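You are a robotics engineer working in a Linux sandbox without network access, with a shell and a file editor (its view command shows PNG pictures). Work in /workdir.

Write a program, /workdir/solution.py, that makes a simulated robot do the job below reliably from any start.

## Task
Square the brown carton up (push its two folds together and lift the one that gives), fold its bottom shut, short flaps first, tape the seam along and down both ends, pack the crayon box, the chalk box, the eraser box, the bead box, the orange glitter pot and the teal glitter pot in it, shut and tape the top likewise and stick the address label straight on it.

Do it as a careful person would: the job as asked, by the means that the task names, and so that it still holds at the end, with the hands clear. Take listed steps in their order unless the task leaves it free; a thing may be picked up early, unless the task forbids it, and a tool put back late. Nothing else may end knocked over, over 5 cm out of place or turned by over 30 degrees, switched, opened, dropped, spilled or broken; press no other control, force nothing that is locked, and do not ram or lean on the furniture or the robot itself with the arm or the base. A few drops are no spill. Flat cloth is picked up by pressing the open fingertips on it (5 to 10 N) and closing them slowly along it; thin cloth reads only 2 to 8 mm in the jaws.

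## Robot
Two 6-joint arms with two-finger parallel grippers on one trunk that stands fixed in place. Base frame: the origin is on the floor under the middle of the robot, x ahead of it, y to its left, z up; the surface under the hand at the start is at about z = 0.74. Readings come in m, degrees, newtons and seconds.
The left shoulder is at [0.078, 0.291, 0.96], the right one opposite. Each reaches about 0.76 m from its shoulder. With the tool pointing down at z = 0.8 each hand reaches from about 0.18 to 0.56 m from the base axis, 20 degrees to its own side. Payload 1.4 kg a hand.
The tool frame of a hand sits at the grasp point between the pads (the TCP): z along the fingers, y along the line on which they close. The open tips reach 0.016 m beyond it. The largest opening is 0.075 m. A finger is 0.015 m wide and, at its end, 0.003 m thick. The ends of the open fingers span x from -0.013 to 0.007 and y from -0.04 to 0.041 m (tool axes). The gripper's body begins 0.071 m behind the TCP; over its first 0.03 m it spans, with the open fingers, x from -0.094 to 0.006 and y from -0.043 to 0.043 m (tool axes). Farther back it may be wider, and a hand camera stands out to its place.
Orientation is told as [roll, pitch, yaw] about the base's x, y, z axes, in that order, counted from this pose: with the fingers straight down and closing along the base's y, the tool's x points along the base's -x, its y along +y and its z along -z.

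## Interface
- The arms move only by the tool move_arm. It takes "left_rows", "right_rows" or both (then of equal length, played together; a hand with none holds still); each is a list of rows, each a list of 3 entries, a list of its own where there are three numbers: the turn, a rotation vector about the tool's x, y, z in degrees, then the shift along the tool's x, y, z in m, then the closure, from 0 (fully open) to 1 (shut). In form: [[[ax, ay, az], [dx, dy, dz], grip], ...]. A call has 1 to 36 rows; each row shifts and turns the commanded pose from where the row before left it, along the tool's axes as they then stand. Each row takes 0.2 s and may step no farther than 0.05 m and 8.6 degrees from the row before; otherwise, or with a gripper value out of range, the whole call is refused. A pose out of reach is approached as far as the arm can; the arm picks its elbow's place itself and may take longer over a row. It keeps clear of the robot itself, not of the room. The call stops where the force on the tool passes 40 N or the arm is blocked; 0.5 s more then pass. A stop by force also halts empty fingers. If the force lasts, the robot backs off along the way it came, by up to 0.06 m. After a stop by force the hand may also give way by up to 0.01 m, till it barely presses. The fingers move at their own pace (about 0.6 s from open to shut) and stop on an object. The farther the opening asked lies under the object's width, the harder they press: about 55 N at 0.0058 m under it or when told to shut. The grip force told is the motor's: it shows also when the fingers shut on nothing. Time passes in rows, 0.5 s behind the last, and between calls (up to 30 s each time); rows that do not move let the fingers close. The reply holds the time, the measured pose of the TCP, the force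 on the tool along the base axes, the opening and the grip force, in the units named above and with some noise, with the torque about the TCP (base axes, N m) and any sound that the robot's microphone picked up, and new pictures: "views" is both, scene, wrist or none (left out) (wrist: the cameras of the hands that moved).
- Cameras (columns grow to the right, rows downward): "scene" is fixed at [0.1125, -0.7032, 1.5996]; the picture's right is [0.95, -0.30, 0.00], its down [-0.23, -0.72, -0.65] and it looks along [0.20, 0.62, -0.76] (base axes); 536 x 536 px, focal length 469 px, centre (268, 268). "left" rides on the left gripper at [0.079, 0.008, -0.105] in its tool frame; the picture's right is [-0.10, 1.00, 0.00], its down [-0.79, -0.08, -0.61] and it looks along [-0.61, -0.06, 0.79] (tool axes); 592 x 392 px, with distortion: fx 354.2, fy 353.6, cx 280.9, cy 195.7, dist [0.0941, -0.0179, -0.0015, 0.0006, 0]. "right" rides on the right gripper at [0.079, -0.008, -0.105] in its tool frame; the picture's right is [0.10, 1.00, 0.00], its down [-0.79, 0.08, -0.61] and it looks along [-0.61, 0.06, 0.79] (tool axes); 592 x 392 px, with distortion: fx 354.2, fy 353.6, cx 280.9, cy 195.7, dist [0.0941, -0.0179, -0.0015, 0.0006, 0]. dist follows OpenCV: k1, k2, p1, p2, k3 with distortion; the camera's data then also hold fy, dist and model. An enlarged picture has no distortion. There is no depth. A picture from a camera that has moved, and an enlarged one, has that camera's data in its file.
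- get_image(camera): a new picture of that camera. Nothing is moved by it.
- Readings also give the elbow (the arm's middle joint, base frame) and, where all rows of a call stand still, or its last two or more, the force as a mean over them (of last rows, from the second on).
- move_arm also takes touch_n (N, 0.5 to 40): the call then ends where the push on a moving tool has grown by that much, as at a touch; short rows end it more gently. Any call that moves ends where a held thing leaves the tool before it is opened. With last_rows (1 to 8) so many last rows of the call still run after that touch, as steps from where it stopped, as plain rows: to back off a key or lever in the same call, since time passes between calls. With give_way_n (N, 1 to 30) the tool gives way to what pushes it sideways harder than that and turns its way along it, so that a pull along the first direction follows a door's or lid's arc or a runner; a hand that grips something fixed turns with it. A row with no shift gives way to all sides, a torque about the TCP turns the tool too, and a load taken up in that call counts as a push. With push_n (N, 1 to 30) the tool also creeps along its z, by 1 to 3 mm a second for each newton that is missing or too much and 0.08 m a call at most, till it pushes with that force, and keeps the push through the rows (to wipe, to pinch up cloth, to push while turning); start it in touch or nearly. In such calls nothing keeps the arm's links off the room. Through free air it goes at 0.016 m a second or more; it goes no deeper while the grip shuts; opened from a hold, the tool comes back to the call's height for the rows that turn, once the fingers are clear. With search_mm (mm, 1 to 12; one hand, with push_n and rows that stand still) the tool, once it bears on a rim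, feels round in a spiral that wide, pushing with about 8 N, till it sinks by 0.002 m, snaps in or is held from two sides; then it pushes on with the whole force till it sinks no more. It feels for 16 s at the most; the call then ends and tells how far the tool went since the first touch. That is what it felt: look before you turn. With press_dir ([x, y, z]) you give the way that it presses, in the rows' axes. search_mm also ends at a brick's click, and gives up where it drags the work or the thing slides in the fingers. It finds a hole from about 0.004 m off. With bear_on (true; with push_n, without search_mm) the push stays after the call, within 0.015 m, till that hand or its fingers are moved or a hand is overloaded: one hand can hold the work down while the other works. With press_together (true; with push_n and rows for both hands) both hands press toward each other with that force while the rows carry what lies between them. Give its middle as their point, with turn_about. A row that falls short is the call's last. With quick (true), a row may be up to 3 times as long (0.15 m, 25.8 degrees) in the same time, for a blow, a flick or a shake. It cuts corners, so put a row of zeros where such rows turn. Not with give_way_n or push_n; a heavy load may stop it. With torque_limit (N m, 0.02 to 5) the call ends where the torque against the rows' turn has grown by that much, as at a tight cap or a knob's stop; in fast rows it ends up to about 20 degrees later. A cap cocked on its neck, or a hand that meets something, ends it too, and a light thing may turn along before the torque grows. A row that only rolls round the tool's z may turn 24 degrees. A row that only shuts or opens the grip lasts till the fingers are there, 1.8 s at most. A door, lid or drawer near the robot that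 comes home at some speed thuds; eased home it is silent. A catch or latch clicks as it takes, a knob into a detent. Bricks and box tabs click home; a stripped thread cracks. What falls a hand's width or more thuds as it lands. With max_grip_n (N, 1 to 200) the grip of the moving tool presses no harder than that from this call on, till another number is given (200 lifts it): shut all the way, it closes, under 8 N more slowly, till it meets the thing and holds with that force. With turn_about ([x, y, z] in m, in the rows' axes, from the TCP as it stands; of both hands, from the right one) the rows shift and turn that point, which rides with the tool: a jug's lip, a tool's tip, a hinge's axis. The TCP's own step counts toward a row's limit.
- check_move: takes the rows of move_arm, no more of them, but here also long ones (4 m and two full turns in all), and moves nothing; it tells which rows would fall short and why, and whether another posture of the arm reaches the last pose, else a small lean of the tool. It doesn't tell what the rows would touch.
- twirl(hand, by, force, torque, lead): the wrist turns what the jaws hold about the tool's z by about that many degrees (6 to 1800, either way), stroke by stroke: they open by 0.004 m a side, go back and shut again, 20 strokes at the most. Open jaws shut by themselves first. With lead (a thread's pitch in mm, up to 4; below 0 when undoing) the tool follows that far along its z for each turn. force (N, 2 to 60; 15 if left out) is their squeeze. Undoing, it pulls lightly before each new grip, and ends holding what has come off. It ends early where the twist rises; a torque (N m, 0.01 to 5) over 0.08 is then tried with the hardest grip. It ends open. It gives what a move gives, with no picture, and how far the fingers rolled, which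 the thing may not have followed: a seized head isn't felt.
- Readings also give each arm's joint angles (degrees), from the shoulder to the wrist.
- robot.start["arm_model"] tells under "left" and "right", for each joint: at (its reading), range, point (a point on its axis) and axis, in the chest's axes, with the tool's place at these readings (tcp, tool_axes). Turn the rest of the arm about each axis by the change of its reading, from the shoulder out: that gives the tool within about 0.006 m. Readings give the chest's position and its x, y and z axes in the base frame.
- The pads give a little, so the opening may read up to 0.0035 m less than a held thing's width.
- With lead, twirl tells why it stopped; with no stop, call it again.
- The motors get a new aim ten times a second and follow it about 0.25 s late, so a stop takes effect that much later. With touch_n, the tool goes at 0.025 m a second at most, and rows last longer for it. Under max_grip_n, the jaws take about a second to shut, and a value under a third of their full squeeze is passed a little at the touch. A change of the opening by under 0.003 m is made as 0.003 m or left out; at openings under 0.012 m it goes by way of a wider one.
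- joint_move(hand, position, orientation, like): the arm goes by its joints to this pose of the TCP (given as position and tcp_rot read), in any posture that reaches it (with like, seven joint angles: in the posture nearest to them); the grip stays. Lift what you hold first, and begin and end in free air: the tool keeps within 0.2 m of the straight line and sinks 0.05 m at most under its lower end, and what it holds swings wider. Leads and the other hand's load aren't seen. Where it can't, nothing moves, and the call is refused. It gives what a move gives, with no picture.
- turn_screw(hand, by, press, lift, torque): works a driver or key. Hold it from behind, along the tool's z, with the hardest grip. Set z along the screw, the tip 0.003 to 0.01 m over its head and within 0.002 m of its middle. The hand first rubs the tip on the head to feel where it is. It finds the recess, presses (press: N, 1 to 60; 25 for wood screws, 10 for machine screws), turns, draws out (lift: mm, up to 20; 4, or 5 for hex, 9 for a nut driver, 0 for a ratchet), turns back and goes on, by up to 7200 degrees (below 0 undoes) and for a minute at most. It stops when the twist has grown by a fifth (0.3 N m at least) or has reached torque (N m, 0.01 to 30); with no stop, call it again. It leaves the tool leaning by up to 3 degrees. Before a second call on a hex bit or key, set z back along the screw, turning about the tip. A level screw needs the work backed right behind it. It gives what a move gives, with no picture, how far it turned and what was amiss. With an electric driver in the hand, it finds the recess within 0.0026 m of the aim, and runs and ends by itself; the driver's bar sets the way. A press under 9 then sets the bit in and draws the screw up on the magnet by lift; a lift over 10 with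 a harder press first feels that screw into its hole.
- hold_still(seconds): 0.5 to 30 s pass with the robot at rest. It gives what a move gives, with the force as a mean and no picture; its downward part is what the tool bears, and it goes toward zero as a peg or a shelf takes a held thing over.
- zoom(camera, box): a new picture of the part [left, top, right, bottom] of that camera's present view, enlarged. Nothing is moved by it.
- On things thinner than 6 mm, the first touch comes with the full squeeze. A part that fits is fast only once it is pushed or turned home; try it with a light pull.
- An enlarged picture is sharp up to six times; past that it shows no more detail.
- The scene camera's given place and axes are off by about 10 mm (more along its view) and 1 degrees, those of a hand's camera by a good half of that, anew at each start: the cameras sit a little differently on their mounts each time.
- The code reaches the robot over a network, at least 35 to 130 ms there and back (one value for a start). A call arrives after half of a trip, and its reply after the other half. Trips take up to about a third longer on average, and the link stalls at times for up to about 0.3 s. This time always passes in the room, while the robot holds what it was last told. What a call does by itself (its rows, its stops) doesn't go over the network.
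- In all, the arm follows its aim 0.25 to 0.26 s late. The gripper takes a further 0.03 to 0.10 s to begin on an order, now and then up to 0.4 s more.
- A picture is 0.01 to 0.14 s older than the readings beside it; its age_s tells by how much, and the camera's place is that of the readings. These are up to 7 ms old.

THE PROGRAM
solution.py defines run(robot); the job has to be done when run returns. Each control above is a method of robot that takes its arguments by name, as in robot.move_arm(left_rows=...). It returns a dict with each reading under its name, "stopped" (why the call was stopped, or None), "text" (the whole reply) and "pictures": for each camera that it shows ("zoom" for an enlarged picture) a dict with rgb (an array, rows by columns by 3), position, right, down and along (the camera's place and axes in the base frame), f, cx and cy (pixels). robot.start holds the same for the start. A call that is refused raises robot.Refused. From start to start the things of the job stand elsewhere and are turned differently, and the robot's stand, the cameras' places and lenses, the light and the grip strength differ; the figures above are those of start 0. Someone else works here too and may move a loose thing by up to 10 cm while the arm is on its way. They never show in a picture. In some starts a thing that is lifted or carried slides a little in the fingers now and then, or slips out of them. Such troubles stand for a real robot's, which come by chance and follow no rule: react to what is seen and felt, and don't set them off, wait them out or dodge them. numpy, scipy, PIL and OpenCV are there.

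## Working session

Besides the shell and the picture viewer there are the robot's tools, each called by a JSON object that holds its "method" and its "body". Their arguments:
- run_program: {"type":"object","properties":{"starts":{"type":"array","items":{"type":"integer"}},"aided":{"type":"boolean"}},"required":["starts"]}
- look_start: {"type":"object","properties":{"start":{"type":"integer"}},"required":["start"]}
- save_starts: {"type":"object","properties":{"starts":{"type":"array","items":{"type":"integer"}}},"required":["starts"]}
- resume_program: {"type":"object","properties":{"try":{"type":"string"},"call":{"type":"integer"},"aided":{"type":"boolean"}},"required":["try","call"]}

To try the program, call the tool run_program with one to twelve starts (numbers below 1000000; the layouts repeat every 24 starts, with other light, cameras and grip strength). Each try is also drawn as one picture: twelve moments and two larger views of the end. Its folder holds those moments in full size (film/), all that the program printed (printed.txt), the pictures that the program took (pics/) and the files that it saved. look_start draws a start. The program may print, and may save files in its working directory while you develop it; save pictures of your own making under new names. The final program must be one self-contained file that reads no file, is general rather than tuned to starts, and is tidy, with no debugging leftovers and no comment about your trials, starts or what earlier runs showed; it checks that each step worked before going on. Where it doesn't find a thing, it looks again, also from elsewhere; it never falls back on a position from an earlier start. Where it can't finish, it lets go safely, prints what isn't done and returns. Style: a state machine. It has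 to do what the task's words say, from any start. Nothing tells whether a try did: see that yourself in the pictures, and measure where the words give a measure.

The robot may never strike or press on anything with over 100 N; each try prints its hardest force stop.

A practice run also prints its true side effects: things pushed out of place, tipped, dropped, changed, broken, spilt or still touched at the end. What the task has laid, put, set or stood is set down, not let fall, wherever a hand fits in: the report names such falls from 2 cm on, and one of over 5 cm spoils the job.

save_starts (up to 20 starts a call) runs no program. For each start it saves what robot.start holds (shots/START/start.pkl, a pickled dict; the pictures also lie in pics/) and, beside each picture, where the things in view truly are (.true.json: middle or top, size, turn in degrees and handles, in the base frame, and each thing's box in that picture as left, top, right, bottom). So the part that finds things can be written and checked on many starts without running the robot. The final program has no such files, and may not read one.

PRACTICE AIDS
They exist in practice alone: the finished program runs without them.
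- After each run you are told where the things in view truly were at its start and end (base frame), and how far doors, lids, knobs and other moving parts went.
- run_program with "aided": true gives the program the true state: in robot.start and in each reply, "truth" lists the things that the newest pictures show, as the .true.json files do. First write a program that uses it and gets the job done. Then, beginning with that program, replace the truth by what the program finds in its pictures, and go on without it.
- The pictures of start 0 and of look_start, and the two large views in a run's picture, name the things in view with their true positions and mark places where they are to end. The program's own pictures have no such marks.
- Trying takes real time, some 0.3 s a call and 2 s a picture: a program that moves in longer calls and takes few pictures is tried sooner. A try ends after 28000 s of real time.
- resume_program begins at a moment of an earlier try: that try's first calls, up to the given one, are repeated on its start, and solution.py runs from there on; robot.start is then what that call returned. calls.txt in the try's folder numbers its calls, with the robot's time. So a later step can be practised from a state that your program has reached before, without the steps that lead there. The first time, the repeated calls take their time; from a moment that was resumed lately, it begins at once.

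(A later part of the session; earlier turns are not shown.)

```bash
cd /workdir && cat src/d_body.py src/h_job.py dev/devlib.py dev/sq2.py dev/b.sh dev/l.sh
```

```text
# ---------------------------------------------------------------- moving and looking

STAND = block(BASE, (-.16, -.44, .5), (.16, .44, .935))
MAST = block(BASE, (-.16, -.05, .8), (-.03, .05, 1.7))
CLUTTER = block(BASE, (.15, -1, .5), (1.2, 1, .80))
PARK = {hand: Pose(vec(.24, .56 * SIDE[hand], .95), rot(Z, 40 * SIDE[hand]) @ DOWN) for hand in HANDS}


class Body:
    """Both arms and the cameras, worked in true coordinates."""

    def __init__(self, robot):
        self.robot = robot
        self.arms = {hand: Arm(hand, robot.start) for hand in HANDS}
        self.left, self.right = self.arms["left"], self.arms["right"]
        self.scene = Camera(robot.start["pictures"]["scene"])
        self.scene.rgb = self.scene.rgb[:, :, :1]
        self.scene_error = BASE
        self.gains = {name: np.ones(3) for name in HANDS + ("scene",)}
        self.obstacles = {"card": block(BASE, (.64, -.4, .7), (1.2, .4, 1.08))}
        self.random = np.random.default_rng(1)
        self.interrupted = None

    def read(self, reply):
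        for arm in self.arms.values():
            arm.read(reply)
        return reply

    def other(self, hand):
        return self.right if hand == "left" else self.left

    def play(self, paths, **options):
        """Run rows of (motor angles, grip, force) for one or both hands; tell whether all of them ran.

        Each joint is told a little more than wanted, to make up for its friction."""
        count = max(len(path) for path in paths.values())
        commands = {hand: [] for hand in paths}
        for hand, path in paths.items():
            arm = self.arms[hand]
            aim, lead = arm.aim, arm.lead
            for q, grip, force in list(path) + [path[-1]] * (count - len(path)):
                pushed = np.clip(lead + 4 * (q - aim), np.minimum(lead, -FRICTION), np.maximum(lead, FRICTION))
                aim, lead, bias = q, pushed, arm.bias_for(q, force)
                p, R, _, _ = chain(hand, np.clip(aim + lead + bias, LIMITS[:, 0] + .5, LIMITS[:, 1] - .5))
                commands[hand].append((Pose(p[0], R[0]), grip, aim, lead, bias, force))
        steps = {hand: [] for hand in paths}
        for k in range(count):
            spans = {hand: (commands[hand][k - 1][0] if k else self.arms[hand].sent, commands[hand][k][0])
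                     for hand in paths}
            parts = int(max(max(norm(b.p - a.p) / .0495, norm(rotvec(a.R.T @ b.R)) / 8.5)
                            for a, b in spans.values())) + 1
            for hand, (a, b) in spans.items():
                steps[hand] += [(a.toward(b, (n + 1) / parts),) + commands[hand][k][1:] for n in range(parts)]
        for first in range(0, len(next(iter(steps.values()))), 36):
            if not self.send({hand: rows[first:first + 36] for hand, rows in steps.items()}, options):
                return False
        return True

    def send(self, steps, options):
        arguments = dict(options)
        for hand, rows in steps.items():
            arm = self.arms[hand]
            arguments[hand + "_rows"] = []
            for pose, arm.grip, arm.aim, arm.lead, arm.bias, arm.force in rows:
                step = arm.sent.inverse() @ pose
                arguments[hand + "_rows"].append([rotvec(step.R).tolist(), step.p.tolist(), float(arm.grip)])
                arm.sent = pose
        reply = self.read(self.robot.move_arm(**arguments))
        self.interrupted = reply["stopped"] or ("out of reach" if "out of reach" in reply["text"] else None)
        if self.interrupted:
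            for hand in steps:
                arm = self.arms[hand]
                arm.sent, arm.aim, arm.force = read_pose(reply, hand), arm.q, np.zeros(3)
                arm.lead = arm.bias = np.zeros(6)
        return not self.interrupted

    def move(self, left=None, right=None, speed=.15, spin=35, **options):
        """Take the hands through poses in straight lines, in step with each other.

        An entry is a pose, a grip, a force to press with, or a tuple of these."""
        ways = {hand: way if isinstance(way, list) else [way]
                for hand, way in (("left", left), ("right", right)) if way is not None}
        paths = {hand: [] for hand in ways}
        now = {hand: [self.arms[hand].aimed, self.arms[hand].grip, self.arms[hand].force] for hand in ways}
        for k in range(max(len(way) for way in ways.values())):
            goals = {hand: list(now[hand]) for hand in ways}
            for hand, way in ways.items():
                entry = way[min(k, len(way) - 1)]
                for part in entry if type(entry) is tuple else [entry]:
                    goals[hand][0 if isinstance(part, Pose) else 1 + np.ndim(part)] = part
            rows = int(max(max(norm(goals[hand][0].p - now[hand][0].p) / speed,
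                               norm(rotvec(now[hand][0].R.T @ goals[hand][0].R)) / spin,
                               norm(goals[hand][2] - now[hand][2]) / 12)
                           for hand in ways) * 5 - 1e-3) + 1
            for hand, (goal, grip, force) in goals.items():
                start, _, before = now[hand]
                paths[hand] += [(self.arms[hand].angles(start.toward(goal, part)), grip,
                                 before + part * (force - before)) for part in np.arange(1, rows + 1) / rows]
            now = goals
        for hand, path in paths.items():
            if room_in_joints([row[0] for row in path]).min() < min(-3, room_in_joints(self.arms[hand].aim) - 1):
                raise Trouble(f"the {hand} arm cannot reach")
        return self.play(paths, **options)

    def settle(self, *hands, within=.0015, tries=3):
        """In free air, work off what friction and load have left of the way."""
        for _ in range(tries):
            paths = {}
            for arm in (self.arms[hand] for hand in hands):
                pose, aimed = arm.pose, arm.aimed
                if norm(pose.p - aimed.p) + .002 * norm(rotvec(pose.R.T @ aimed.R)) > within + .001:
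                    short = arm.aim - arm.q + WIND_UP * arm.strain
                    way = np.sign(short)
                    enough = np.maximum(way * arm.lead + np.abs(short), np.minimum(
                        .85 * FRICTION, way * arm.strain + 1.7 * FRICTION))
                    arm.lead = np.where(np.abs(short) > .12, way * np.minimum(enough, 12), arm.lead)
                    paths[arm.hand] = [(arm.aim, arm.grip, arm.force)] * 2
            if not paths or not self.play(paths):
                return

    def wait(self, seconds):
        self.read(self.robot.hold_still(seconds=seconds))

    def clearance(self, hand, q, obstacles, others=True, width=None):
        """For each row of motor angles, the least distance of the arm and its load from things."""
        middles, radii = self.arms[hand].balls(q, width)
        gaps = [(distance_to(box, middles) - radii).min(1) for box in obstacles]
        gaps += [(distance_to(box, middles[:, 4:]) - radii[4:]).min(1) for box in (STAND, MAST)]
        own = np.linalg.norm(middles[:, 9:, None] - middles[:, None, :3], axis=-1)
        gaps.append((own - radii[9:, None] - radii[:3]).min((1, 2)) - .04)
        if others:
            theirs, their_radii = self.other(hand).balls(self.other(hand).q)
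            apart = np.linalg.norm(middles[:, :, None] - theirs[0], axis=-1)
            gaps.append((apart - radii[:, None] - their_radii).min((1, 2)))
        return np.min(gaps, 0)

    def ease(self, hand, ways, obstacles=(), width=None):
        """For ways of equally many poses: the least room on each, in degrees or millimetres."""
        q = self.arms[hand].all_angles([pose for way in ways for pose in way])
        room = room_in_joints(q).reshape(len(ways), -1).min(1)
        q = q.reshape(len(ways), -1, 6)
        hopeful = np.nonzero(room > -5)[0]
        if len(hopeful):
            gaps = self.clearance(hand, q[hopeful].reshape(-1, 6), obstacles, False, width)
            room[hopeful] = np.minimum(room[hopeful], 1000 * gaps.reshape(len(hopeful), -1).min(1) + 5)
        return room

    def route(self, hand, goal):
        """Joint angles of a free way to the goal's angles: straight, or by one or two stops."""
        start = self.arms[hand].aim
        obstacles = [CLUTTER, *self.obstacles.values()]
        at_ends = self.clearance(hand, np.array([start, goal]), obstacles) - .004
        room = min(3.0, *room_in_joints([start, goal]))

        def shortfall(stops):
            q = np.vstack([np.linspace(a, b, int(np.abs(b - a).max() / 3) + 2) for a, b in zip(stops, stops[1:])])
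            from_ends = np.abs(q[:, None] - np.array([start, goal])).max(-1)
            wanted = np.minimum(.025, (at_ends + .001 * from_ends).min(1))
            return max((wanted - self.clearance(hand, q, obstacles)).max(), .01 * (room - room_in_joints(q).min()))

        ways = [[start, goal]]
        for k in range(400):
            spread = vec(20, 22, 22, 25, 18, 10) * (.3 + k / 200)
            parts = [self.random.uniform(.15, .85)] if k % 2 else [.15, .85]
            lifted = spread * (self.random.normal(size=6) - vec(0, .7, .2, .3, 0, 0))
            ways.append([start] + [start + part * (goal - start) + lifted
                                   + .4 * spread * self.random.normal(size=6) for part in parts] + [goal])
        ways.sort(key=lambda stops: sum(norm((b - a) * vec(2, 2, 2, 1, 1, .5)) for a, b in zip(stops, stops[1:])))
        least = []
        for stops in ways:
            least.append(shortfall(stops))
            if least[-1] <= 0:
                return stops
        if min(least) > .02:
            raise Trouble(f"no free way for the {hand} arm")
        return ways[int(np.argmin(least))]

    def travel(self, hand, pose, grip=None, pace=1.0, **options):
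        """Go to a pose through free air, round whatever is in the way."""
        arm = self.arms[hand]
        goal = arm.angles(pose)
        if room_in_joints(goal) < -3:
            raise Trouble(f"the {hand} arm cannot reach")
        stops = self.route(hand, goal)
        path = []
        for a, b in zip(stops, stops[1:]):
            p, R, _, _ = chain(hand, np.linspace(a, b, 13))
            shift = np.linalg.norm(np.diff(p, axis=0), axis=1).max()
            turn = max(norm(rotvec(u.T @ v)) for u, v in zip(R, R[1:]))
            rows = int(12 * max(shift / .042, turn / 7.5, np.abs(b - a).max() / 12 / 11) / pace) + 1
            path += [(q, arm.grip if grip is None else grip, np.zeros(3)) for q in np.linspace(a, b, rows + 1)[1:]]
        return self.play({hand: path}, **options)

    def park(self, *hands):
        for hand in hands:
            if norm(self.arms[hand].aimed.p - PARK[hand].p) > .03:
                self.travel(hand, PARK[hand])

    def eye(self, hand):
        """The true pose of a hand's camera in the tool's axes."""
        arm = self.arms[hand]
        return Pose(arm.mount.p + arm.errors[16:19], from_rotvec(arm.errors[19:22]) @ arm.mount.R)

    def look(self, name, around=None, size=.25):
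        """A picture, enlarged round a point if one is given, in the table's usual colours."""
        if around is None:
            picture = self.robot.get_image(camera=name)["pictures"][name]
        else:
            seen = self.scene.placed(self.scene_error @ self.scene.pose)
            rows, columns = seen.rgb.shape[:2]
            half = min(seen.f[0] * size / norm(around - seen.pose.p), rows / 2 - 1)
            u, v = np.clip(seen.project(around), half, vec(columns, rows) - half - 1)
            box = [int(u - half), int(v - half), int(u + half), int(v + half)]
            picture = self.robot.zoom(camera=name, box=box)["pictures"]["zoom"]
        camera = Camera(picture)
        gains = colour_gains(camera.rgb)
        if gains is not None:
            self.gains[name] = gains
        camera.rgb = camera.rgb * self.gains[name].astype(np.float32)
        if name == "scene":
            return camera.placed(self.scene_error @ camera.pose)
        return camera.placed(self.arms[name].pose @ self.eye(name))

    def viewpoint(self, hand, target, distance, R, rise=.15):
        """The tool pose with these axes whose camera has the target over the fingertips."""
        eye = self.eye(hand)
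        return Pose(target - R @ (eye @ (distance * unit(vec(0, -rise, 1)))), R)


# ---------------------------------------------------------------- the job

class Job:
    """The state machine. Each state does one step, checks it and names the next state."""

    def __init__(self, robot):
        self.body = Body(robot)
        self.flat = None

    def find_carton(self):
        body = self.body
        body.move(left=0.0, right=0.0)
        body.park("left", "right")
        for name in ("scene", "left", "right"):
            if name != "scene":
                R = rot(Z, -25 * SIDE[name]) @ rot(Y, 10) @ DOWN
                body.travel(name, body.viewpoint(name, vec(.45, .05, TABLE), .42, R))
            camera = body.look(name)
            if name != "scene":
                body.park(name)
            flat = spot_flat(camera)
            if flat is not None:
                self.flat = facing_of_flat(body.look(name, flat.p) if name == "scene" else camera, flat)
            if self.flat is not None:
                return "calibrate"
        raise Trouble("the flat carton is not to be seen")

    def calibrate(self):
        body = self.body
        sightings = {}
        for hand, arm in body.arms.items():
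            sightings[hand] = []
            for pose in calibration_poses(body, hand, self.flat, 11):
                body.travel(hand, pose)
                body.wait(.5)
                camera = body.look(hand)
                edges = aligned_on_flat(camera, self.flat)
                if edges is not None:
                    sightings[hand].append(Sighting(arm.q - WIND_UP * arm.strain, camera, edges))
            body.park(hand)
        camera = body.look("scene", self.flat.p)
        edges = aligned_on_flat(camera, self.flat)
        scene = [] if edges is None else [Sighting(None, camera, edges)]
        self.flat, misfits = calibrate(body, self.flat, sightings, scene)
        log("calibrated", {h: len(s) for h, s in sightings.items()}, np.round(misfits, 1), self.flat.p, self.flat.yaw)
        return None

# ======== development harness
import base64, pickle, time, traceback, zlib, inspect
np.set_printoptions(precision=3, suppress=True, linewidth=220)
LOG = open('log.txt', 'w')
def log(*a):
    print(*a, file=LOG, flush=True)
RESUME = None
class Spy:
    def __init__(self, robot, calls=0):
        self._r = robot; self.start = robot.start; self.Refused = robot.Refused; self.calls = calls; self.truth = {}; self.clock = robot.start.get('clock', 0); self.job = None; self.verbose = False; self.last = robot.start
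        self.note(robot.start)
    def note(self, r):
        self.clock = r.get('clock', self.clock)
        for t in r.get('truth') or []:
            self.truth[t['name']] = dict(t, call=self.calls)
        if 'left_position' in r: self.last = r
    def __getattr__(self, name):
        f = getattr(self._r, name)
        def call(**k):
            r = f(**k); self.calls += 1; self.note(r)
            extra = [l for l in r['text'].split('\n') if name not in ('zoom', 'get_image') and not l.startswith(('left_', 'right_', 'chest', 'clock', 'left joints allow', 'right joints allow', 'truth'))]
            if r['stopped'] or extra: log('  #%d t%.0f %s !!' % (self.calls, self.clock, name), r['stopped'] or '', ' ; '.join(extra)[:300])
            return r
        return call
SPY = None
def arms(tag='', hands=HANDS):
    b = SPY.job.body
    log('#%d t%.0f %s' % (SPY.calls, SPY.clock, tag), ' | '.join('%s %s e%s r%s f%s w%.0f' % (h[0], ints(1000 * b.arms[h].tip), ints(1000 * (b.arms[h].tip - b.arms[h].aimed @ TIP)), ints(rotvec(b.arms[h].pose.R @ b.arms[h].aimed.R.T)), ints(b.arms[h].felt), 1000*b.arms[h].width) for h in hands))
def ints(v):
    return '(' + ','.join('%d' % round(x) for x in v) + ')'
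def carton_truth(tag=''):
    s = ''; T = SPY.truth
    for n, t in sorted(T.items(), key=lambda kv: kv[0].split()[::-1]):
        if n.startswith('brown carton') and 'now' in t and t['call'] == SPY.calls:
            w = n.split()[2:]; s += ' %s%s:%.0f' % (dict(back='K', front='F', left='L', right='R')[w[0]], w[1][0], t['now'])
    b = T.get('brown carton inside', {}); c = T.get('brown carton', {})
    log('   #%d %s' % (SPY.calls, tag), s, 'in', ints(1000 * vec(*b['top'])), b.get('yaw'), ('F %s tilt %s' % (ints(1000 * vec(*c['centre'])), c.get('tilt')) if c.get('call') == SPY.calls else ''))
def snap(tag='', at=None, size=.25, cam='scene'):
    c = SPY.job.body.look(cam, at, size) if at is not None else SPY.job.body.look(cam)
    carton_truth(tag); keep(c, tag); return c
def keep(c, tag=''):
    cv2.imwrite('s%04d_%s.jpg' % (SPY.calls, str(tag).replace(' ', '_')), np.clip(c.rgb, 0, 255).astype(np.uint8)[..., ::-1], [1, 92])
def plain(o):
    return o
def checkpoint(state):
    job = SPY.job; r = job.body.robot; job.body.robot = None
    def pack(o):
        if isinstance(o, tuple) and hasattr(o, '_fields'): return ('__nt__', type(o).__name__, [pack(v) for v in o])
        if isinstance(o, dict): return {k: pack(v) for k, v in o.items()}
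        if isinstance(o, list): return [pack(v) for v in o]
        if isinstance(o, tuple): return ('__t__', [pack(v) for v in o])
        if hasattr(o, '__dict__') and type(o).__name__ in globals(): return ('__o__', type(o).__name__, pack(o.__dict__))
        return o
    scene_rgb = job.body.scene.rgb; job.body.scene.rgb = np.zeros(scene_rgb.shape, np.uint8)
    open('ck_%04d_%s.pkl' % (SPY.calls, state), 'wb').write(zlib.compress(pickle.dumps((SPY.calls, state, pack(job), SPY.truth))))
    job.body.robot = r
    log('== %s #%d t%.0f wall %.0f' % (state, SPY.calls, SPY.clock, time.time() - T0))
def unpack_state(o):
    if isinstance(o, dict): return {k: unpack_state(v) for k, v in o.items()}
    if isinstance(o, list): return [unpack_state(v) for v in o]
    if isinstance(o, tuple):
        if o[0] == '__nt__': return globals()[o[1]](*unpack_state(o[2]))
        if o[0] == '__t__': return tuple(unpack_state(o[1]))
        x = object.__new__(globals()[o[1]]); x.__dict__.update(unpack_state(o[2])); return x
    return o
def begin(robot):
    global SPY, T0
    T0 = time.time()
    if RESUME:
        calls, state, packed, truth = pickle.loads(zlib.decompress(base64.b64decode(RESUME)))
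        SPY = Spy(robot, calls); job = unpack_state(packed); job.body.robot = SPY; SPY.truth = {**truth, **SPY.truth}
        job.body.left, job.body.right = job.body.arms['left'], job.body.arms['right']
        for a in job.body.arms.values():
            for k, v in dict(bias=np.zeros(6), force=np.zeros(3), presses_at=TIP, weight=0., weight_at=TIP).items(): a.__dict__.setdefault(k, v)
        if 'left_position' in robot.start: job.body.read(robot.start)
    else:
        SPY = Spy(robot); job = Job(SPY); state = 'find_carton'
    SPY.job = job
    return job, state
def drive(job, state, until=()):
    while state and state not in until:
        checkpoint(state)
        state = getattr(job, state)()
    return state
def run(robot):
    job, state = begin(robot)
    try:
        experiment(job, job.body, state)
    except Exception:
        log(traceback.format_exc()); print('failed:', traceback.format_exc()[-120:])
    log('end #%d t%.0f wall %.0f' % (SPY.calls, SPY.clock, time.time() - T0))
def now(part):
    return SPY.truth['brown carton ' + part]['now']
def fresh(name):
    t = SPY.truth.get(name); return t is not None and t['call'] == SPY.calls
LONG, SHORT = .2135, .1535
def square(job, body, snapit=True):
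    F=job.flat; U=F.R[:,0]
    def finger(u,z,lean): return tip_at(F@vec(u,0,z),F.R@rot(Z,90)@rot(X,lean)@DOWN)
    def gap(): return norm(body.left.tip-body.right.tip)
    body.travel('left',finger(-.2,.12,-8),1); body.travel('right',finger(.2,.12,30),1)
    body.move(finger(-.192,.015,-8),finger(.197,.015,30)); body.settle('left','right')
    body.move([finger(-.192,.002,-8),finger(-.184,.003,-8)],[finger(.197,.002,30),finger(.183,.002,30)],speed=.04)
    body.move([18*U,18*U,18*U],[-18*U,finger(.178,.04,30),finger(.172,.06,30)],speed=.035); arms('gap %.3f'%gap())
    A=lambda th: -.184+.065*min(th-15,75)/75
    def C(th): return finger(A(th)+.004+LONG+.153*cos(th)+.002*sin(th),.002+.153*sin(th),np.interp(th,[0,90,135],[30,40,35]))
    steps=[(35,10),(45,6),(60,4),(75,3),(90,2),(105,2)]
    body.move([(finger(A(th),.004,-8-37*(th-15)/90),f*U) for th,f in steps],[(C(th),-f*U-3*Z*(th>70)) for th,f in steps],speed=.07); arms('105')
    a=A(90)
    body.move([(finger(a-.03,.02,-45),0*U),finger(a-.10,.07,-45),finger(a-.16,.17,-30)],-3.5*Z)
    body.move(right=[C(th) for th in (115,125,134)],speed=.08); arms('135',['right']); snap('135',F.p+.08*Z,.33)
    body.move(right=[C(th) for th in (120,105,90)],speed=.08); arms('90',['right']); snap('90',F.p+.08*Z,.33)
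    return F@level(a+.004+LONG/2,0,.0787,0)
def pinch(K,bend,skew,side,u=0):
    d=cos(bend)*Y-sin(bend)*Z
    return K@Pose(-.048*d+u*X,axes(cos(skew)*d+sin(skew)*X,y=side*np.cross(X,d)))
def lift_path(K,E,bend,lean,ks):
    out=[]
    for k in ks:
        tilt=np.interp(k,[0,.7,1],[0,85,90]); yaw=wrap(heading(E.R[:,0])-K.yaw)*np.interp(k,[0,.3,.9],[0,0,1])
        p=K.p+np.interp(k,[0,.15,.9],[0,0,1])*(E.p-K.p); p[2]=np.interp(k,[0,.15,.35,.5,.7,.9,1],[K.p[2],.95,.985,.985,.955,.93,E.p[2]])
        out.append((Pose(p,rot(Z,yaw)@K.R@rot(X,-tilt)),np.interp(k,[0,.3,1],[bend,10,lean])))
    return out
def plan_pinch(body,hand,T,E,u=0):
    K=T@Pose(vec(0,-.0465,.0768),np.eye(3)); EK=E@Pose(vec(0,.0768,.1678),rot(X,-90))
    opts=[(b,sk,sd,ln) for b in (15,25,35,45) for sk in range(-45,46,15) for sd in (1,-1) for ln in (-15,0,15)]
    ks=[0,.15,.35,.5,.7,.9,1]
    e=body.ease(hand,[[pinch(K,b,sk,sd,u).shifted(-.05*K.R[:,1])]+[pinch(Q,bb,sk,sd,u) for Q,bb in lift_path(K,EK,b,ln,ks)] for b,sk,sd,ln in opts])
    score=np.minimum(e,10)*3-np.array([.5*b-.2*ln for b,sk,sd,ln in opts]); k=score.argmax()
    return K,EK,opts[k],e[k]
#!/bin/bash
# usage: dev/b.sh experiment.py [checkpoint.pkl] ; builds solution.py with the dev harness
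cd /workdir; cat src/*.py > tmp/lib.py; cat src/*.py dev/devlib.py "$1" > solution.py
if [ -n "$2" ]; then echo "RESUME = '$(base64 -w0 $2)'" >> solution.py; echo "resume: $2"; fi
python3 -m py_compile solution.py
#!/bin/bash
# show log of newest run and montage of its snapshots: dev/l.sh cols scale [glob...]
cd /workdir; d=$(dev/last.sh); cd $d; echo $d; cut -c1-200 log.txt
c=${1:-3}; s=${2:-0.7}; shift; shift
if [ $# -gt 0 ]; then f=$(for g in "$@"; do ls s*$g*.jpg; done); else f=$(ls s*.jpg); fi
python3 /workdir/dev/mont.py /workdir/tmp/m.png $c $s $f
```

```bash
cd /workdir && cat src/c_cam.py src/e_flat.py; cat dev/e25.py; cat dev/layouts.py; cd dev; python3 layouts.py | head -30
```

```text
# ---------------------------------------------------------------- pictures

TABLE_GREEN = vec(115, 150, 122)


class Camera:
    """A picture with the pose and the lens of the camera that took it."""

    def __init__(self, picture):
        self.rgb = np.asarray(picture["rgb"], np.float32)
        turn = np.column_stack([picture["right"], picture["down"], picture["along"]])
        self.pose = Pose(np.array(picture["position"], float), Rotation.from_matrix(turn).as_matrix())
        self.f = vec(picture["f"], picture.get("fy", picture["f"]))
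        self.c = vec(picture["cx"], picture["cy"]) - 0.5
        self.dist = np.array(picture.get("dist", np.zeros(5)), float)

    def placed(self, pose):
        other = object.__new__(Camera)
        other.__dict__.update(self.__dict__, pose=pose)
        return other

    def bend(self, n):
        k1, k2, p1, p2, k3 = self.dist
        x, y = n[..., 0], n[..., 1]
        r2 = np.minimum(x * x + y * y, 2.0)
        k = 1 + r2 * (k1 + r2 * (k2 + r2 * k3))
        return np.stack([x * k + 2 * p1 * x * y + p2 * (r2 + 2 * x * x),
                         y * k + p1 * (r2 + 2 * y * y) + 2 * p2 * x * y], -1)

    def project(self, points):
        local = self.pose.local(points)
        return self.bend(local[..., :2] / np.maximum(local[..., 2:], 1e-3)) * self.f + self.c

    def rays(self, pixels):
        goal = (np.asarray(pixels, float) - self.c) / self.f
        n = goal.copy()
        for _ in range(6):
            n += goal - self.bend(n)
        return np.concatenate([n, np.ones_like(n[..., :1])], -1) @ self.pose.R.T

    def at_height(self, pixels, z):
        d = self.rays(pixels)
        return self.pose.p + d * ((z - self.pose.p[2]) / d[..., 2:])

    def shows(self, pixels, border=2):
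        rows, columns = self.rgb.shape[:2]
        u, v = pixels[..., 0], pixels[..., 1]
        return (u > border) & (u < columns - 1 - border) & (v > border) & (v < rows - 1 - border)

    def sample(self, pixels, image=None):
        image = np.asarray(self.rgb if image is None else image, np.float32)
        grid = np.clip(pixels, -1e4, 1e4).astype(np.float32)
        flat = grid.ndim == 2
        grid = grid[None] if flat else grid
        values = cv2.remap(image, grid[..., 0], grid[..., 1], cv2.INTER_LINEAR,
                           borderMode=cv2.BORDER_REPLICATE)
        return values[0] if flat else values

    def smooth(self, sigma=0.7):
        return cv2.GaussianBlur(self.rgb, (0, 0), sigma)


def hsv(rgb):
    """Hue in degrees, saturation from 0 to 1 and value from 0 to 255."""
    pixels = np.asarray(rgb, np.float32)
    converted = cv2.cvtColor(pixels.reshape(1, -1, 3), cv2.COLOR_RGB2HSV).reshape(pixels.shape)
    return converted[..., 0], converted[..., 1], converted[..., 2]


def coloured(rgb, hues, saturations, values=(0, 999)):
    h, s, v = hsv(rgb)
    return (((h - hues[0]) % 360 <= hues[1] - hues[0]) & (s >= saturations[0]) & (s <= saturations[1])
            & (v >= values[0]) & (v <= values[1]))


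def is_table(rgb):
    return coloured(rgb, (100, 170), (.11, .45), (35, 999))


def is_board(rgb):
    return coloured(rgb, (20, 46), (.25, .56), (110, 999))


def colour_gains(rgb):
    """The gains that give the table its usual green, or None where too little of it shows."""
    table = coloured(rgb, (98, 178), (.13, .4), (70, 999))
    return TABLE_GREEN / np.median(rgb[table], 0) if table.mean() > .08 else None


def grid(low, high, step, z):
    """Points on a level plane: rows run along x, columns along y."""
    x, y = np.meshgrid(np.arange(low[0], high[0], step), np.arange(low[1], high[1], step), indexing="ij")
    return np.stack([x, y, np.full_like(x, z)], -1)


Edges = namedtuple("Edges", "points pixels normals")


def find_edges(camera, points, along, outward, reach, judge):
    """Where a model's edge points really lie in a picture, sought across the edge.

    `judge(inner, near_inner, near_outer, outer)` gets the colours on both sides of each place and
    rates it. Returns which points were found, their pixels and the edges' normals in the picture.
    """
    pixels = camera.project(points)
    tangents = camera.project(points + along * 1e-3) - pixels
    normals = tangents[:, ::-1] * vec(-1, 1) / (np.linalg.norm(tangents, axis=1, keepdims=True) + 1e-9)
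    normals *= np.sign(((camera.project(points + outward * 1e-3) - pixels) * normals).sum(1))[:, None]
    offsets = np.arange(-reach - 4, reach + 4.01, 0.5)
    spots = pixels[:, None] + offsets[None, :, None] * normals[:, None]
    colours = camera.sample(spots, camera.smooth())
    rating = judge(colours[:, :-16], colours[:, 7:-9], colours[:, 9:-7], colours[:, 16:])
    rating = np.where(camera.shows(spots[:, 8:-8], 5), rating, 0)
    rows = np.arange(len(points))
    best = rating.argmax(1)
    found = (rating[rows, best] > 0) & (best > 0) & (best < rating.shape[1] - 1)
    best = np.clip(best, 1, rating.shape[1] - 2)
    a, b, c = (rating[rows, best + k] for k in (-1, 0, 1))
    between = np.clip(.5 * (a - c) / np.minimum(a - 2 * b + c, -1e-6), -.5, .5)
    return found, pixels + (offsets[8:-8][best] + .5 * between)[:, None] * normals, normals


def edge_misfit(camera, edges, frame=BASE):
    return ((camera.project(frame @ edges.points) - edges.pixels) * edges.normals).sum(1)


def strokes(segments):
    """Points, directions and outward directions along segments (start, end, outward, count)."""
    points = np.vstack([np.linspace(a, b, n) for a, b, _, n in segments])
    along = np.vstack([[unit(np.subtract(b, a))] * n for a, b, _, n in segments])
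    return points, along, np.vstack([[out] * n for _, _, out, n in segments]).astype(float)


# ---------------------------------------------------------------- the flat carton and the calibration

# The flat carton's frame: x from the fold that stays to the fold that gives, y toward its top flaps.
LOW, HIGH = .007, .0123
FLAT_RIM = strokes([segment for s in (1, -1) for segment in (
    ((-.172, s * .1173, LOW), (-.04, s * .1173, HIGH), (0, s, 0), 10),
    ((-.02, s * .1213, HIGH), (.172, s * .1213, HIGH), (0, s, 0), 12),
    ((-.1763, s * .052, LOW), (-.1763, s * .11, LOW), (-1, 0, 0), 5),
    ((.1763, s * .054, HIGH), (.1763, s * .114, HIGH), (1, 0, 0), 5),
    ((s * .1795, -.036, (LOW, HIGH)[s > 0]), (s * .1795, .036, (LOW, HIGH)[s > 0]), (s, 0, 0), 5))])
FLAT_SLITS = strokes([((x, s * .054, HIGH), (x, s * .11, HIGH), (out, 0, 0), 5)
                      for s in (1, -1) for x, out in ((-.0327, 1), (-.0276, -1))])


def board_on_table(inner, near_inner, near_outer, outer):
    drop = near_inner[..., 0] - near_outer[..., 0]
    return np.where(is_board(inner) & is_table(outer) & (drop > 5), drop, 0)


def board_at_slit(inner, near_inner, near_outer, outer):
    drop = near_inner[..., 0] - near_outer[..., 0]
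    return np.where(is_board(inner) & (near_outer[..., 0] < .75 * inner[..., 0]) & (drop > 12), drop, 0)


def flat_edges(camera, flat, reach, slits=True):
    parts = []
    for (points, along, outward), judge in [(FLAT_RIM, board_on_table), (FLAT_SLITS, board_at_slit)][:1 + slits]:
        found, pixels, normals = find_edges(camera, flat @ points, along @ flat.R.T, outward @ flat.R.T,
                                            reach, judge)
        parts.append((points[found], pixels[found], normals[found]))
    return Edges(*(np.vstack(column) for column in zip(*parts)))


def aligned_on_flat(camera, flat, first_reach=45):
    """The flat carton's edges in a picture whose camera may be off by several degrees."""
    def moved(x):
        return camera.placed(Pose(camera.pose.p + x[:3] * .01, from_rotvec(x[3:] * 4) @ camera.pose.R))

    x = np.zeros(6)
    for reach in (first_reach, first_reach / 2, 12, 6, 3, 3):
        edges = flat_edges(moved(x), flat, reach, slits=reach < 7)
        if len(edges.points) < 20:
            return None
        x = least_squares(lambda x: np.r_[edge_misfit(moved(x), edges, flat), x * reach / 12], x,
                          loss="soft_l1", f_scale=max(reach / 8, .4)).x
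    return edges if np.median(np.abs(edge_misfit(moved(x), edges, flat))) < .7 else None


def spot_flat(camera):
    """Roughly where the flat carton lies in a picture, or None."""
    step = .005
    points = grid((.05, -.55), (.95, .65), step, TABLE + HIGH)
    pixels = camera.project(points)
    colours = camera.sample(pixels, camera.smooth(1.0))
    evidence = (is_board(colours).astype(np.float32) - is_table(colours)) * camera.shows(pixels)
    offsets = grid((-.25, -.25), (.2501, .2501), step, 0)
    scores = []
    for yaw in range(0, 180, 3):
        beyond = (np.abs(offsets @ rot(Z, yaw))[..., :2] - vec(.178, .119)).max(-1)
        shape = np.where(beyond < 0, 1, np.where(beyond < .02, -.6, 0)).astype(np.float32)
        scores.append(cv2.filter2D(evidence, -1, shape / (beyond < 0).sum(), borderType=cv2.BORDER_CONSTANT))
    turn, row, column = np.unravel_index(np.argmax(scores), np.shape(scores))
    if np.max(scores) < .6:
        return None
    return level(*points[row, column, :2], TABLE, 3.0 * turn)


def facing_of_flat(camera, flat):
    """The flat carton's frame, turned round if its slits lie toward the other end; None if unseen."""
    counts = []
    both = [flat, flat @ level(0, 0, 0, 180)]
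    for frame in both:
        edges = aligned_on_flat(camera, frame, 24)
        counts.append(0 if edges is None else int((np.abs(edges.points[:, 0] + .03) < .004).sum()))
    return both[int(np.argmax(counts))] if max(counts) >= min(counts) + 3 else None


def flat_from_edges(cameras, flat):
    """The flat carton's frame as calibrated cameras see it, or None if they don't agree on it."""
    x = np.zeros(3)

    def moved(x):
        return flat @ level(x[0], x[1], 0, x[2] * 300)

    for reach in (25, 12, 5, 3):
        edges = [flat_edges(camera, moved(x), reach, slits=reach < 7) for camera in cameras]
        if sum(len(e.points) for e in edges) < 25:
            return None
        fit = least_squares(lambda x: np.concatenate([edge_misfit(camera, e, moved(x))
                                                      for camera, e in zip(cameras, edges)] + [x * 20]),
                            x, loss="soft_l1", f_scale=max(reach / 8, .5))
        x = fit.x
    return moved(x) if np.median(np.abs(fit.fun)) < 1.5 else None


def calibration_poses(body, hand, flat, count):
    """Reachable poses, as unlike each other as may be, from which the camera sees the carton."""
    arm, random = body.arms[hand], body.random
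    obstacles = [CLUTTER, *body.obstacles.values()]
    poses = []
    for _ in range(3000):
        R = (rot(Z, random.uniform(-150, 150)) @ rot(Y, random.uniform(-80, 30)) @ rot(X, random.uniform(-35, 35))
             @ DOWN @ rot(Z, random.uniform(-180, 180)))
        pose = body.viewpoint(hand, flat @ vec(0, 0, HIGH), random.uniform(.28, .44), R)
        if (R @ arm.mount.R)[2, 2] < -.65 and arm.room(pose) > 10 and pose.p[0] > .24 and len(poses) < 150:
            if body.clearance(hand, arm.angles(pose), obstacles)[0] > .04:
                poses.append(pose)
    q = np.array([arm.angles(pose) for pose in poses]) * vec(1.5, 1, 1, 1, 1, .6)
    chosen = [0]
    while len(chosen) < min(count, len(poses)):
        chosen.append(int(np.linalg.norm(q[:, None] - q[chosen], axis=-1).min(1).argmax()))
    order, at = [], arm.aim * vec(1.5, 1, 1, 1, 1, .6)
    while chosen:
        order.append(min(chosen, key=lambda k: norm(q[k] - at)))
        chosen.remove(order[-1])
        at = q[order[-1]]
    return [poses[k] for k in order]


def fingertips(cameras):
    """The pixels of both open fingertips, from what stays dark in all pictures of a hand's camera."""
    brightest = cv2.GaussianBlur(np.percentile([c.rgb.max(-1) for c in cameras], 80, axis=0), (0, 0), .6)
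    fine = cv2.resize(brightest, None, fx=4, fy=4, interpolation=cv2.INTER_LINEAR) < 115
    labels, _ = ndimage.label(fine)
    rows, columns = np.nonzero(np.isin(labels, labels[-20][fine[-20]]))
    tips = []
    for side in (columns < 4 * cameras[0].c[0], columns > 4 * cameras[0].c[0]):
        if not side.any():
            return None
        top = side & (rows < rows[side].min() + 12)
        tips.append((columns[top].mean(), rows[side].min()))
    return (np.array(tips) + .5) / 4 - .5


Sighting = namedtuple("Sighting", "q camera edges")


def calibrate(body, flat, sightings, scene):
    """Fit the errors of both arms and of the scene camera, and the carton's place, to all edges seen.

    Returns the carton's frame and the usual misfit in pixels."""
    def unpack(x):
        errors = {hand: USUAL_ERRORS + ERROR_SPREAD * x[22 * k:22 * k + 22] for k, hand in enumerate(HANDS)}
        return errors, BASE.turned(from_rotvec(x[47:50]), body.scene.pose.p).shifted(.01 * x[44:47]), \
            flat @ level(.05 * x[50], .05 * x[51], 0, 10 * x[52])

    tips = {hand: fingertips([s.camera for s in seen]) for hand, seen in sightings.items()}

    def misfits(x):
        errors, scene_error, frame = unpack(x)
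        parts = [.5 * edge_misfit(s.camera.placed(scene_error @ s.camera.pose), s.edges, frame) for s in scene]
        for hand, seen in sightings.items():
            mount, e = body.arms[hand].mount, errors[hand]
            eye = Pose(mount.p + e[16:19], from_rotvec(e[19:22]) @ mount.R)
            p, R, _ = true_chain(hand, np.array([s.q for s in seen]), e)
            parts += [edge_misfit(s.camera.placed(Pose(p[k], R[k]) @ eye), s.edges, frame) for k, s in enumerate(seen)]
            if tips[hand] is not None:
                corners = vec((.005, -.0389, .016), (.005, .0389, .016))
                parts.append(np.tile((seen[0].camera.placed(eye).project(corners) - tips[hand]).ravel(), 8))
        return parts

    x = np.zeros(53)
    for scale in (8.0, 1.0):
        x = least_squares(lambda x: np.concatenate([np.arcsinh(m / scale) * scale / 2.5 for m in misfits(x)] + [x]),
                          x, max_nfev=20).x
    errors, body.scene_error, frame = unpack(x)
    for hand in HANDS:
        body.arms[hand].errors = errors[hand]
    return frame, [float(np.median(np.abs(m))) for m in misfits(x)]

def clamp_pose(c,n,l,beta,s):
    R=axes(cos(beta)*n+sin(beta)*l,x=s*(sin(beta)*n-cos(beta)*l))
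    return Pose(c-R@vec(.006 if s>0 else -.012,0,.016),R)
def tube_true():
    t=SPY.truth['brown carton']; return level(t['centre'][0],t['centre'][1],TABLE+.0787,t['yaw'])
def parts(tag=''):
    log('    ',tag,' '.join('%s%s%s'%(n.split()[2][0].upper() if n.split()[2]!='back' else 'K',n.split()[3][0],ints(1000*vec(*t['centre']))) for n,t in sorted(SPY.truth.items()) if n.startswith('brown carton') and n.endswith('wall') and t['call']==SPY.calls))
def turn_path(T,E,ks,half=vec(.1085,.1213,.0787)):
    out=[]
    for k in ks:
        P=T.toward(E,k); low=np.abs(P.R[2])@half
        out.append(Pose(vec(P.p[0],P.p[1],TABLE+low+(.02 if 0<k<1 else 0)),P.R))
    return out
def plan_clamp(body,T,E):
    opts=[(be,s,ph) for be,s in ((20,-1),(32,-1),(20,1),(32,1),(45,1),(58,1)) for ph in range(20,101,10)]
    W=turn_path(T,E,np.linspace(0,1,5)); out={}
    for h in HANDS:
        holds=[clamp_pose(vec(-.1085*SIDE[h],0,.012 if h=='left' else .025),X*SIDE[h],-cos(ph)*Z+sin(ph)*Y,be,s) for be,s,ph in opts]
        e=body.ease(h,[[P@H for P in W] for H in holds],[block(BASE,(0,-1,.5),(1,1,.74))]); k=e.argmax(); out[h]=holds[k]; log(h,opts[k],round(e[k]))
    return out['left'],out['right']
def pinch(K,bend):
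    d=cos(bend)*Y-sin(bend)*Z
    return K@Pose(-.045*d,axes(d,x=-X))
def experiment(job, body, state):
    F=job.flat; U=F.R[:,0]; V=F.R[:,1]
    def L(u,z,lean=8): return tip_at(F@vec(u,0,z),F.R@rot(Z,90)@rot(X,-lean)@DOWN)
    def Rr(u,z,lean=30): return tip_at(F@vec(u,0,z),F.R@rot(Z,90)@rot(X,lean)@DOWN)
    a=-.115
    def C(th,off=.003,r=.14): return Rr(a+.21+r*cos(th)+off*sin(th),r*sin(th)-off*cos(th),35)
    body.move(right=[(C(110,.003,.15),0*U),C(100,.003,.146),C(90)],speed=.05)
    body.move(left=[(L(a-.03,.02,45),0*U),L(a-.07,.08,45)]); snap('alone',F.p+.08*Z,.33)
    T=tube_true(); U,V=T.R[:,0],T.R[:,1]
    K=T@Pose(vec(0,-.0465,.0768),np.eye(3)); P=pinch(K,50)
    body.obstacles['tube']=block(T,(-.11,-.125,-.08),(.11,.125,.08))
    log(body.left.room(P),body.clearance('left',body.left.angles(P),[]))
    body.travel('left',P.shifted(-.05*V+.03*Z),0); body.move(left=P.shifted(-.05*V-.012*Z)); body.settle('left'); checkpoint('before')
    body.move(left=[P.shifted(-.008*Z),P],speed=.06); snap('in',F.p+.1*Z,.33); snap('wrist',cam='left')
    body.move(left=[1,1,1,1,1],max_grip_n=25); arms('shut'); log(SPY.last['left_grip_force']); snap('shut',F.p+.1*Z,.33)
    body.move(right=[C(80,.003,.15),C(65,.01,.16),C(60,.05,.2)],speed=.08); snap('off',F.p+.1*Z,.33); checkpoint('pinched'); body.obstacles.pop('tube'); body.park('right')
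    E=Pose(vec(.40,0,TABLE+.1213),rot(Z,-20)@rot(X,-90))@Pose(vec(0,-.0465,.0768),np.eye(3))
    def at(k):
        Q=K.toward(E,k); return pinch(Pose(Q.p+Z*.05*np.sin(np.pi*k)**.5*(0<k<1),Q.R),50-30*k)
    log([round(body.left.room(at(k))) for k in np.linspace(0,1,11)])
    for ks in ([.1,.2,.3],[.4,.5,.6],[.7,.8,.9],[1]):
        body.move(left=[at(k) for k in ks],speed=.08,spin=25); arms(ks[-1],['left']); snap(ks[-1],F.p+.08*Z,.33); parts()
    job.E=E; checkpoint('stood')
import json,glob,sys,numpy as np
def layout(n):
    T={}
    for f in sorted(glob.glob(f'/workdir/shots/{n}/pics/*.true.json')):
        for t in json.load(open(f))['things']: T.setdefault(t['name'],t)
    return T
if __name__=='__main__':
  for n in range(24):
    T=layout(n); c=T['brown carton inside']; y=np.radians(c['yaw']); m=np.array(c['top'][:2])+.075*np.array([np.cos(y),np.sin(y)])+.04*np.array([-np.sin(y),np.cos(y)])
    g=T.get('red tape gun'); l=T.get('address label')
    R=np.array([[np.cos(y),-np.sin(y)],[np.sin(y),np.cos(y)]])
    goods=' '.join('%s(%d,%d)'%((k[:2],)+tuple(100*np.array(T[k]['centre'][:2]))) for k in ['crayon box','chalk box','eraser box','bead box','orange glitter pot','teal glitter pot'] if k in T)
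    print('%2d flat(%d,%d)%4d'%(n,100*m[0],100*m[1],c['yaw']),'grip(%d,%d)%d'%(100*g['handles'][0][0],100*g['handles'][0][1],g['yaw']) if g else '-','lab(%d,%d)%d'%(100*l['centre'][0],100*l['centre'][1],l['yaw']) if l else '-',goods)
 0 flat(40,-2)  14 grip(25,-30)9 lab(40,-48)-103 cr(27,19) ch(27,43) er(38,41) be(55,39) or(44,27) te(44,18)
 1 flat(50,-2) -26 grip(38,-26)-2 lab(48,-48)-86 cr(40,36) ch(74,25) er(51,34) be(46,20) or(36,23) te(30,35)
 2 flat(37,14) -61 - lab(28,-34)-81 cr(29,41) ch(50,41) er(54,53) be(39,40) or(45,52) te(52,22)
 3 flat(44,11) -70 - lab(54,-38)-65 cr(68,9) ch(49,37) er(60,26) be(57,48) or(69,29) te(64,37)
 4 flat(43,-4)-108 - lab(37,-46)-71 cr(52,48) ch(66,34) er(50,23) be(60,20) or(40,22) te(52,33)
 5 flat(43,7)-110 - lab(46,-35)-74 cr(48,37) ch(50,57) er(63,46) be(38,49) or(61,33) te(72,27)
 6 flat(40,4) -90 - lab(37,-37)-90 cr(31,31) ch(52,44) er(61,30) be(43,46) or(57,1) te(52,31)
 7 flat(51,3) -87 - lab(45,-41)-70 cr(57,31) ch(53,46) er(65,21) be(45,30) or(36,37) te(73,39)
 8 flat(49,5)-102 - lab(51,-41)-100 cr(40,32) ch(35,45) er(52,33) be(61,45) or(72,28) te(44,42)
 9 flat(44,9)-114 - lab(34,-39)-108 cr(31,28) ch(35,39) er(47,35) be(45,45) or(65,13) te(65,31)
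10 flat(43,-9)-124 - lab(41,-50)-78 cr(58,32) ch(42,41) er(30,5) be(37,15) or(58,17) te(34,31)
11 flat(50,-4) -91 - lab(60,-51)-61 cr(52,21) ch(57,34) er(74,29) be(73,13) or(40,39) te(65,18)
12 flat(39,12) -90 grip(37,-20)2 lab(42,-32)-90 cr(58,18) ch(35,50) er(68,38) be(46,54) or(45,36) te(46,46)
13 flat(32,0) -94 - lab(40,-45)-65 cr(34,30) ch(31,41) er(56,1) be(54,36) or(50,13) te(56,27)
14 flat(44,3) -97 - lab(57,-40)-89 cr(39,35) ch(51,39) er(65,28) be(66,48) or(61,37) te(45,50)
15 flat(51,2) -68 grip(43,-26)1 lab(46,-44)-110 cr(43,29) ch(42,40) er(69,6) be(67,42) or(71,18) te(61,33)
16 flat(33,-5) -96 - lab(31,-51)-82 cr(50,32) ch(35,24) er(56,16) or(46,17) te(28,18)
17 flat(49,7) -80 - lab(51,-37)-65 cr(63,48) ch(47,43) er(73,28) be(49,55) or(75,50) te(57,36)
18 flat(53,14)  -8 - lab(44,-36)-122 cr(46,33) ch(46,45) er(60,40) be(55,53) or(69,48) te(34,49)
19 flat(28,-1)-102 - lab(43,-43)-104 cr(57,18) ch(30,45) er(23,35) be(55,29) or(32,21) te(42,18)
20 flat(44,10) -94 grip(38,-18)2 lab(55,-35)-74 cr(65,12) ch(44,49) er(71,47) be(71,33) or(59,42) te(42,37)
21 flat(49,0) -69 - lab(44,-42)-94 cr(48,32) ch(35,29) er(38,42) be(48,42) or(63,34) te(66,43)
22 flat(38,-4)-109 grip(35,-36)15 lab(48,-50)-113 cr(45,21) ch(28,25) er(62,-1) be(42,42) or(58,15) te(46,33)
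23 flat(36,5)-117 - lab(43,-36)-81 cr(34,30) ch(30,45) er(47,30) be(54,51) or(48,40) te(68,42)
```

View /workdir/start0/pics/000_scene.png

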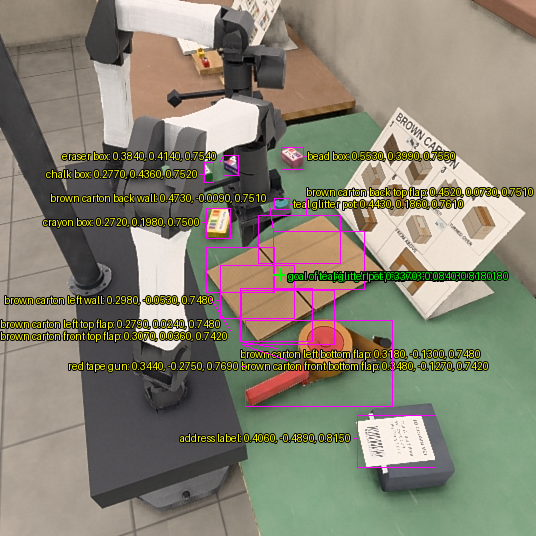

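```bash
cd /workdir && cat > dev/e26b.py <<'EOF'
def parts(tag=''):
    log('    ',tag,' '.join('%s%s%s'%(n.split()[2][0].upper() if n.split()[2]!='back' else 'K',n.split()[3][0],ints(1000*vec(*t['centre']))) for n,t in sorted(SPY.truth.items()) if n.startswith('brown carton') and n.endswith('wall') and t['call']==SPY.calls))
def experiment(job, body, state):
    drive(job,state); checkpoint('square')
    T=square(job,body); job.T=T; checkpoint('held')
    t=SPY.truth['brown carton']; log('T',T.p,T.yaw,t); parts()
    E=level(.42,0,TABLE,T.yaw)
    K,EK,(b,sk,sd,ln),e=plan_pinch(body,'left',T,E); log(b,sk,sd,ln,e)
    P=pinch(K,b,sk,sd); V=K.R[:,1]; c=T.p
    body.obstacles['tube']=block(T,(-.11,-.125,-.08),(.11,.125,.08))
    body.travel('left',P.shifted(-.05*V),0); body.settle('left'); snap('before',c,.33)
    body.move(left=[P],speed=.06); snap('in',c,.33)
    body.move(left=[1,1,1,1]); arms('shut'); snap('shut',c,.33)
    R=body.right.aimed; U=T.R[:,0]
    body.move(right=[(R.shifted(.01*U+.01*Z),0*U),R.shifted(.05*U+.04*Z)],speed=.08); snap('off',c,.33); body.obstacles.pop('tube'); body.park('right'); checkpoint('pinched')
    for ks in ([.15,.25,.35],[.42,.5,.6,.7],[.8,.9],[1]):
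        body.move(left=[pinch(Q,bb,sk,sd) for Q,bb in lift_path(K,EK,b,ln,ks)],speed=.1,spin=30); arms(ks[-1],['left']); snap(ks[-1],c,.33); parts()
    job.E=E; checkpoint('stood')
    body.move(left=[0,0,0]); body.move(left=body.left.aimed@Pose(vec(0,0,-.05),np.eye(3))); snap('free',c,.33); parts(); checkpoint('free')
EOF
cat dev/sq2.py dev/e26b.py > dev/e26.py; dev/b.sh dev/e26.py
```

```text
(no output)
```

{"method": "run_program", "body": {"starts": [14], "aided": true}}

```text
start 14: the program ran to its end; ended at 131 s after 83 calls; force stops 0; side effects: mailing right is still touched; mailing back is still touched; mailing left is still touched; picture: runs/033_start14/film.png
truly, at the start (base frame, m): brown carton middle [0.458, 0.111, 0.742], turned -97.0 degrees; crayon box middle [0.397, 0.357, 0.75], turned -139.0 degrees; brown carton inside top [0.419, 0.116, 0.818], turned -97.0 degrees; chalk box middle [0.515, 0.395, 0.752], turned -133.0 degrees; eraser box middle [0.652, 0.281, 0.754], turned -88.0 degrees; bead box middle [0.668, 0.488, 0.755], turned 157.0 degrees; orange glitter pot middle [0.612, 0.379, 0.761], turned -89.0 degrees; teal glitter pot middle [0.458, 0.507, 0.761], turned 27.0 degrees; address label middle [0.58, -0.406, 0.815], turned -89.0 degrees; brown carton back bottom flap middle [0.357, -0.027, 0.751], turned to 0.0 degrees (shut 90.0, open 0.0); brown carton back wall middle [0.44, -0.037, 0.751], turned to 178.0 degrees (shut 90.0, open 0.0); brown carton front bottom flap middle [0.375, 0.122, 0.742], turned to 0.0 degrees (shut 90.0, open 0.0); brown carton left bottom flap middle [0.383, 0.151, 0.748], turned to 0.0 degrees (shut 90.0, open 0.0); brown carton left wall middle [0.462,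 0.141, 0.748], turned to 2.0 degrees (shut 90.0, open 0.0); brown carton back top flap middle [0.523, -0.048, 0.751], turned to 0.0 degrees (shut 90.0, open 0.0); brown carton front top flap middle [0.542, 0.101, 0.742], turned to 0.0 degrees (shut 90.0, open 0.0)
truly, at the end (base frame, m): brown carton middle [0.449, 0.058, 0.743], turned -98.0 degrees; crayon box middle [0.397, 0.357, 0.75], turned -139.0 degrees; brown carton inside top [0.41, 0.063, 0.819], turned -98.0 degrees; chalk box middle [0.515, 0.395, 0.752], turned -133.0 degrees; eraser box middle [0.652, 0.281, 0.754], turned -88.0 degrees; bead box middle [0.668, 0.488, 0.755], turned 157.0 degrees; orange glitter pot middle [0.612, 0.379, 0.761], turned -89.0 degrees; teal glitter pot middle [0.458, 0.507, 0.761], turned 27.0 degrees; address label middle [0.58, -0.406, 0.815], turned -89.0 degrees; brown carton left wall middle [0.467, 0.176, 0.819], turned to 100.2 degrees (shut 90.0, open 0.0); brown carton right wall middle [0.436, -0.035, 0.818], turned to 100.2 degrees (shut 90.0, open 0.0); brown carton left bottom flap middle [0.388, 0.188, 0.819], turned to 0.0 degrees (shut 90.0, open 0.0); brown carton left top flap middle [0.546, 0.165, 0.819], turned to 0.0 degrees (shut 90.0, open 0.0); brown carton back wall middle [0.453, 0.083, 0.894], turned to 79.8 degrees (shut 90.0, open 0.0); brown carton right bottom flap middle [0.357, -0.023, 0.818], turned to -0.0 degrees (shut 90.0, open 0.0); brown carton right top flap middle [0.515, -0.046, 0.818], turned to -0.0 degrees (shut 90.0, open 0.0)
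truly, parts that move: brown carton back bottom flap turns from 90 (shut) to 0 (open) degrees: 0 at the start, 0 to 0 on the way, 0 at the end; brown carton back wall turns from 90 (shut) to 0 (open) degrees: 178 at the start, 79.8 to 178 on the way, 79.8 at the end; brown carton front bottom flap turns from 90 (shut) to 0 (open) degrees: 0 at the start, 0 to 0 on the way, 0 at the end; brown carton left bottom flap turns from 90 (shut) to 0 (open) degrees: 0 at the start, 0 to 0 on the way, 0 at the end; brown carton left wall turns from 90 (shut) to 0 (open) degrees: 2 at the start, 2 to 100.2 on the way, 100.2 at the end; brown carton back top flap turns from 90 (shut) to 0 (open) degrees: 0 at the start, 0 to 0 on the way, 0 at the end; brown carton front top flap turns from 90 (shut) to 0 (open) degrees: 0 at the start, 0 to 0 on the way, 0 at the end; brown carton left top flap turns from 90 (shut) to 0 (open) degrees: 0 at the start, 0 to 0 on the way, 0 at the end
failed: .py", line 563, in move
    raise Trouble(f"the {hand} arm cannot reach")
<run_path>.Trouble: the left arm cannot reach
```

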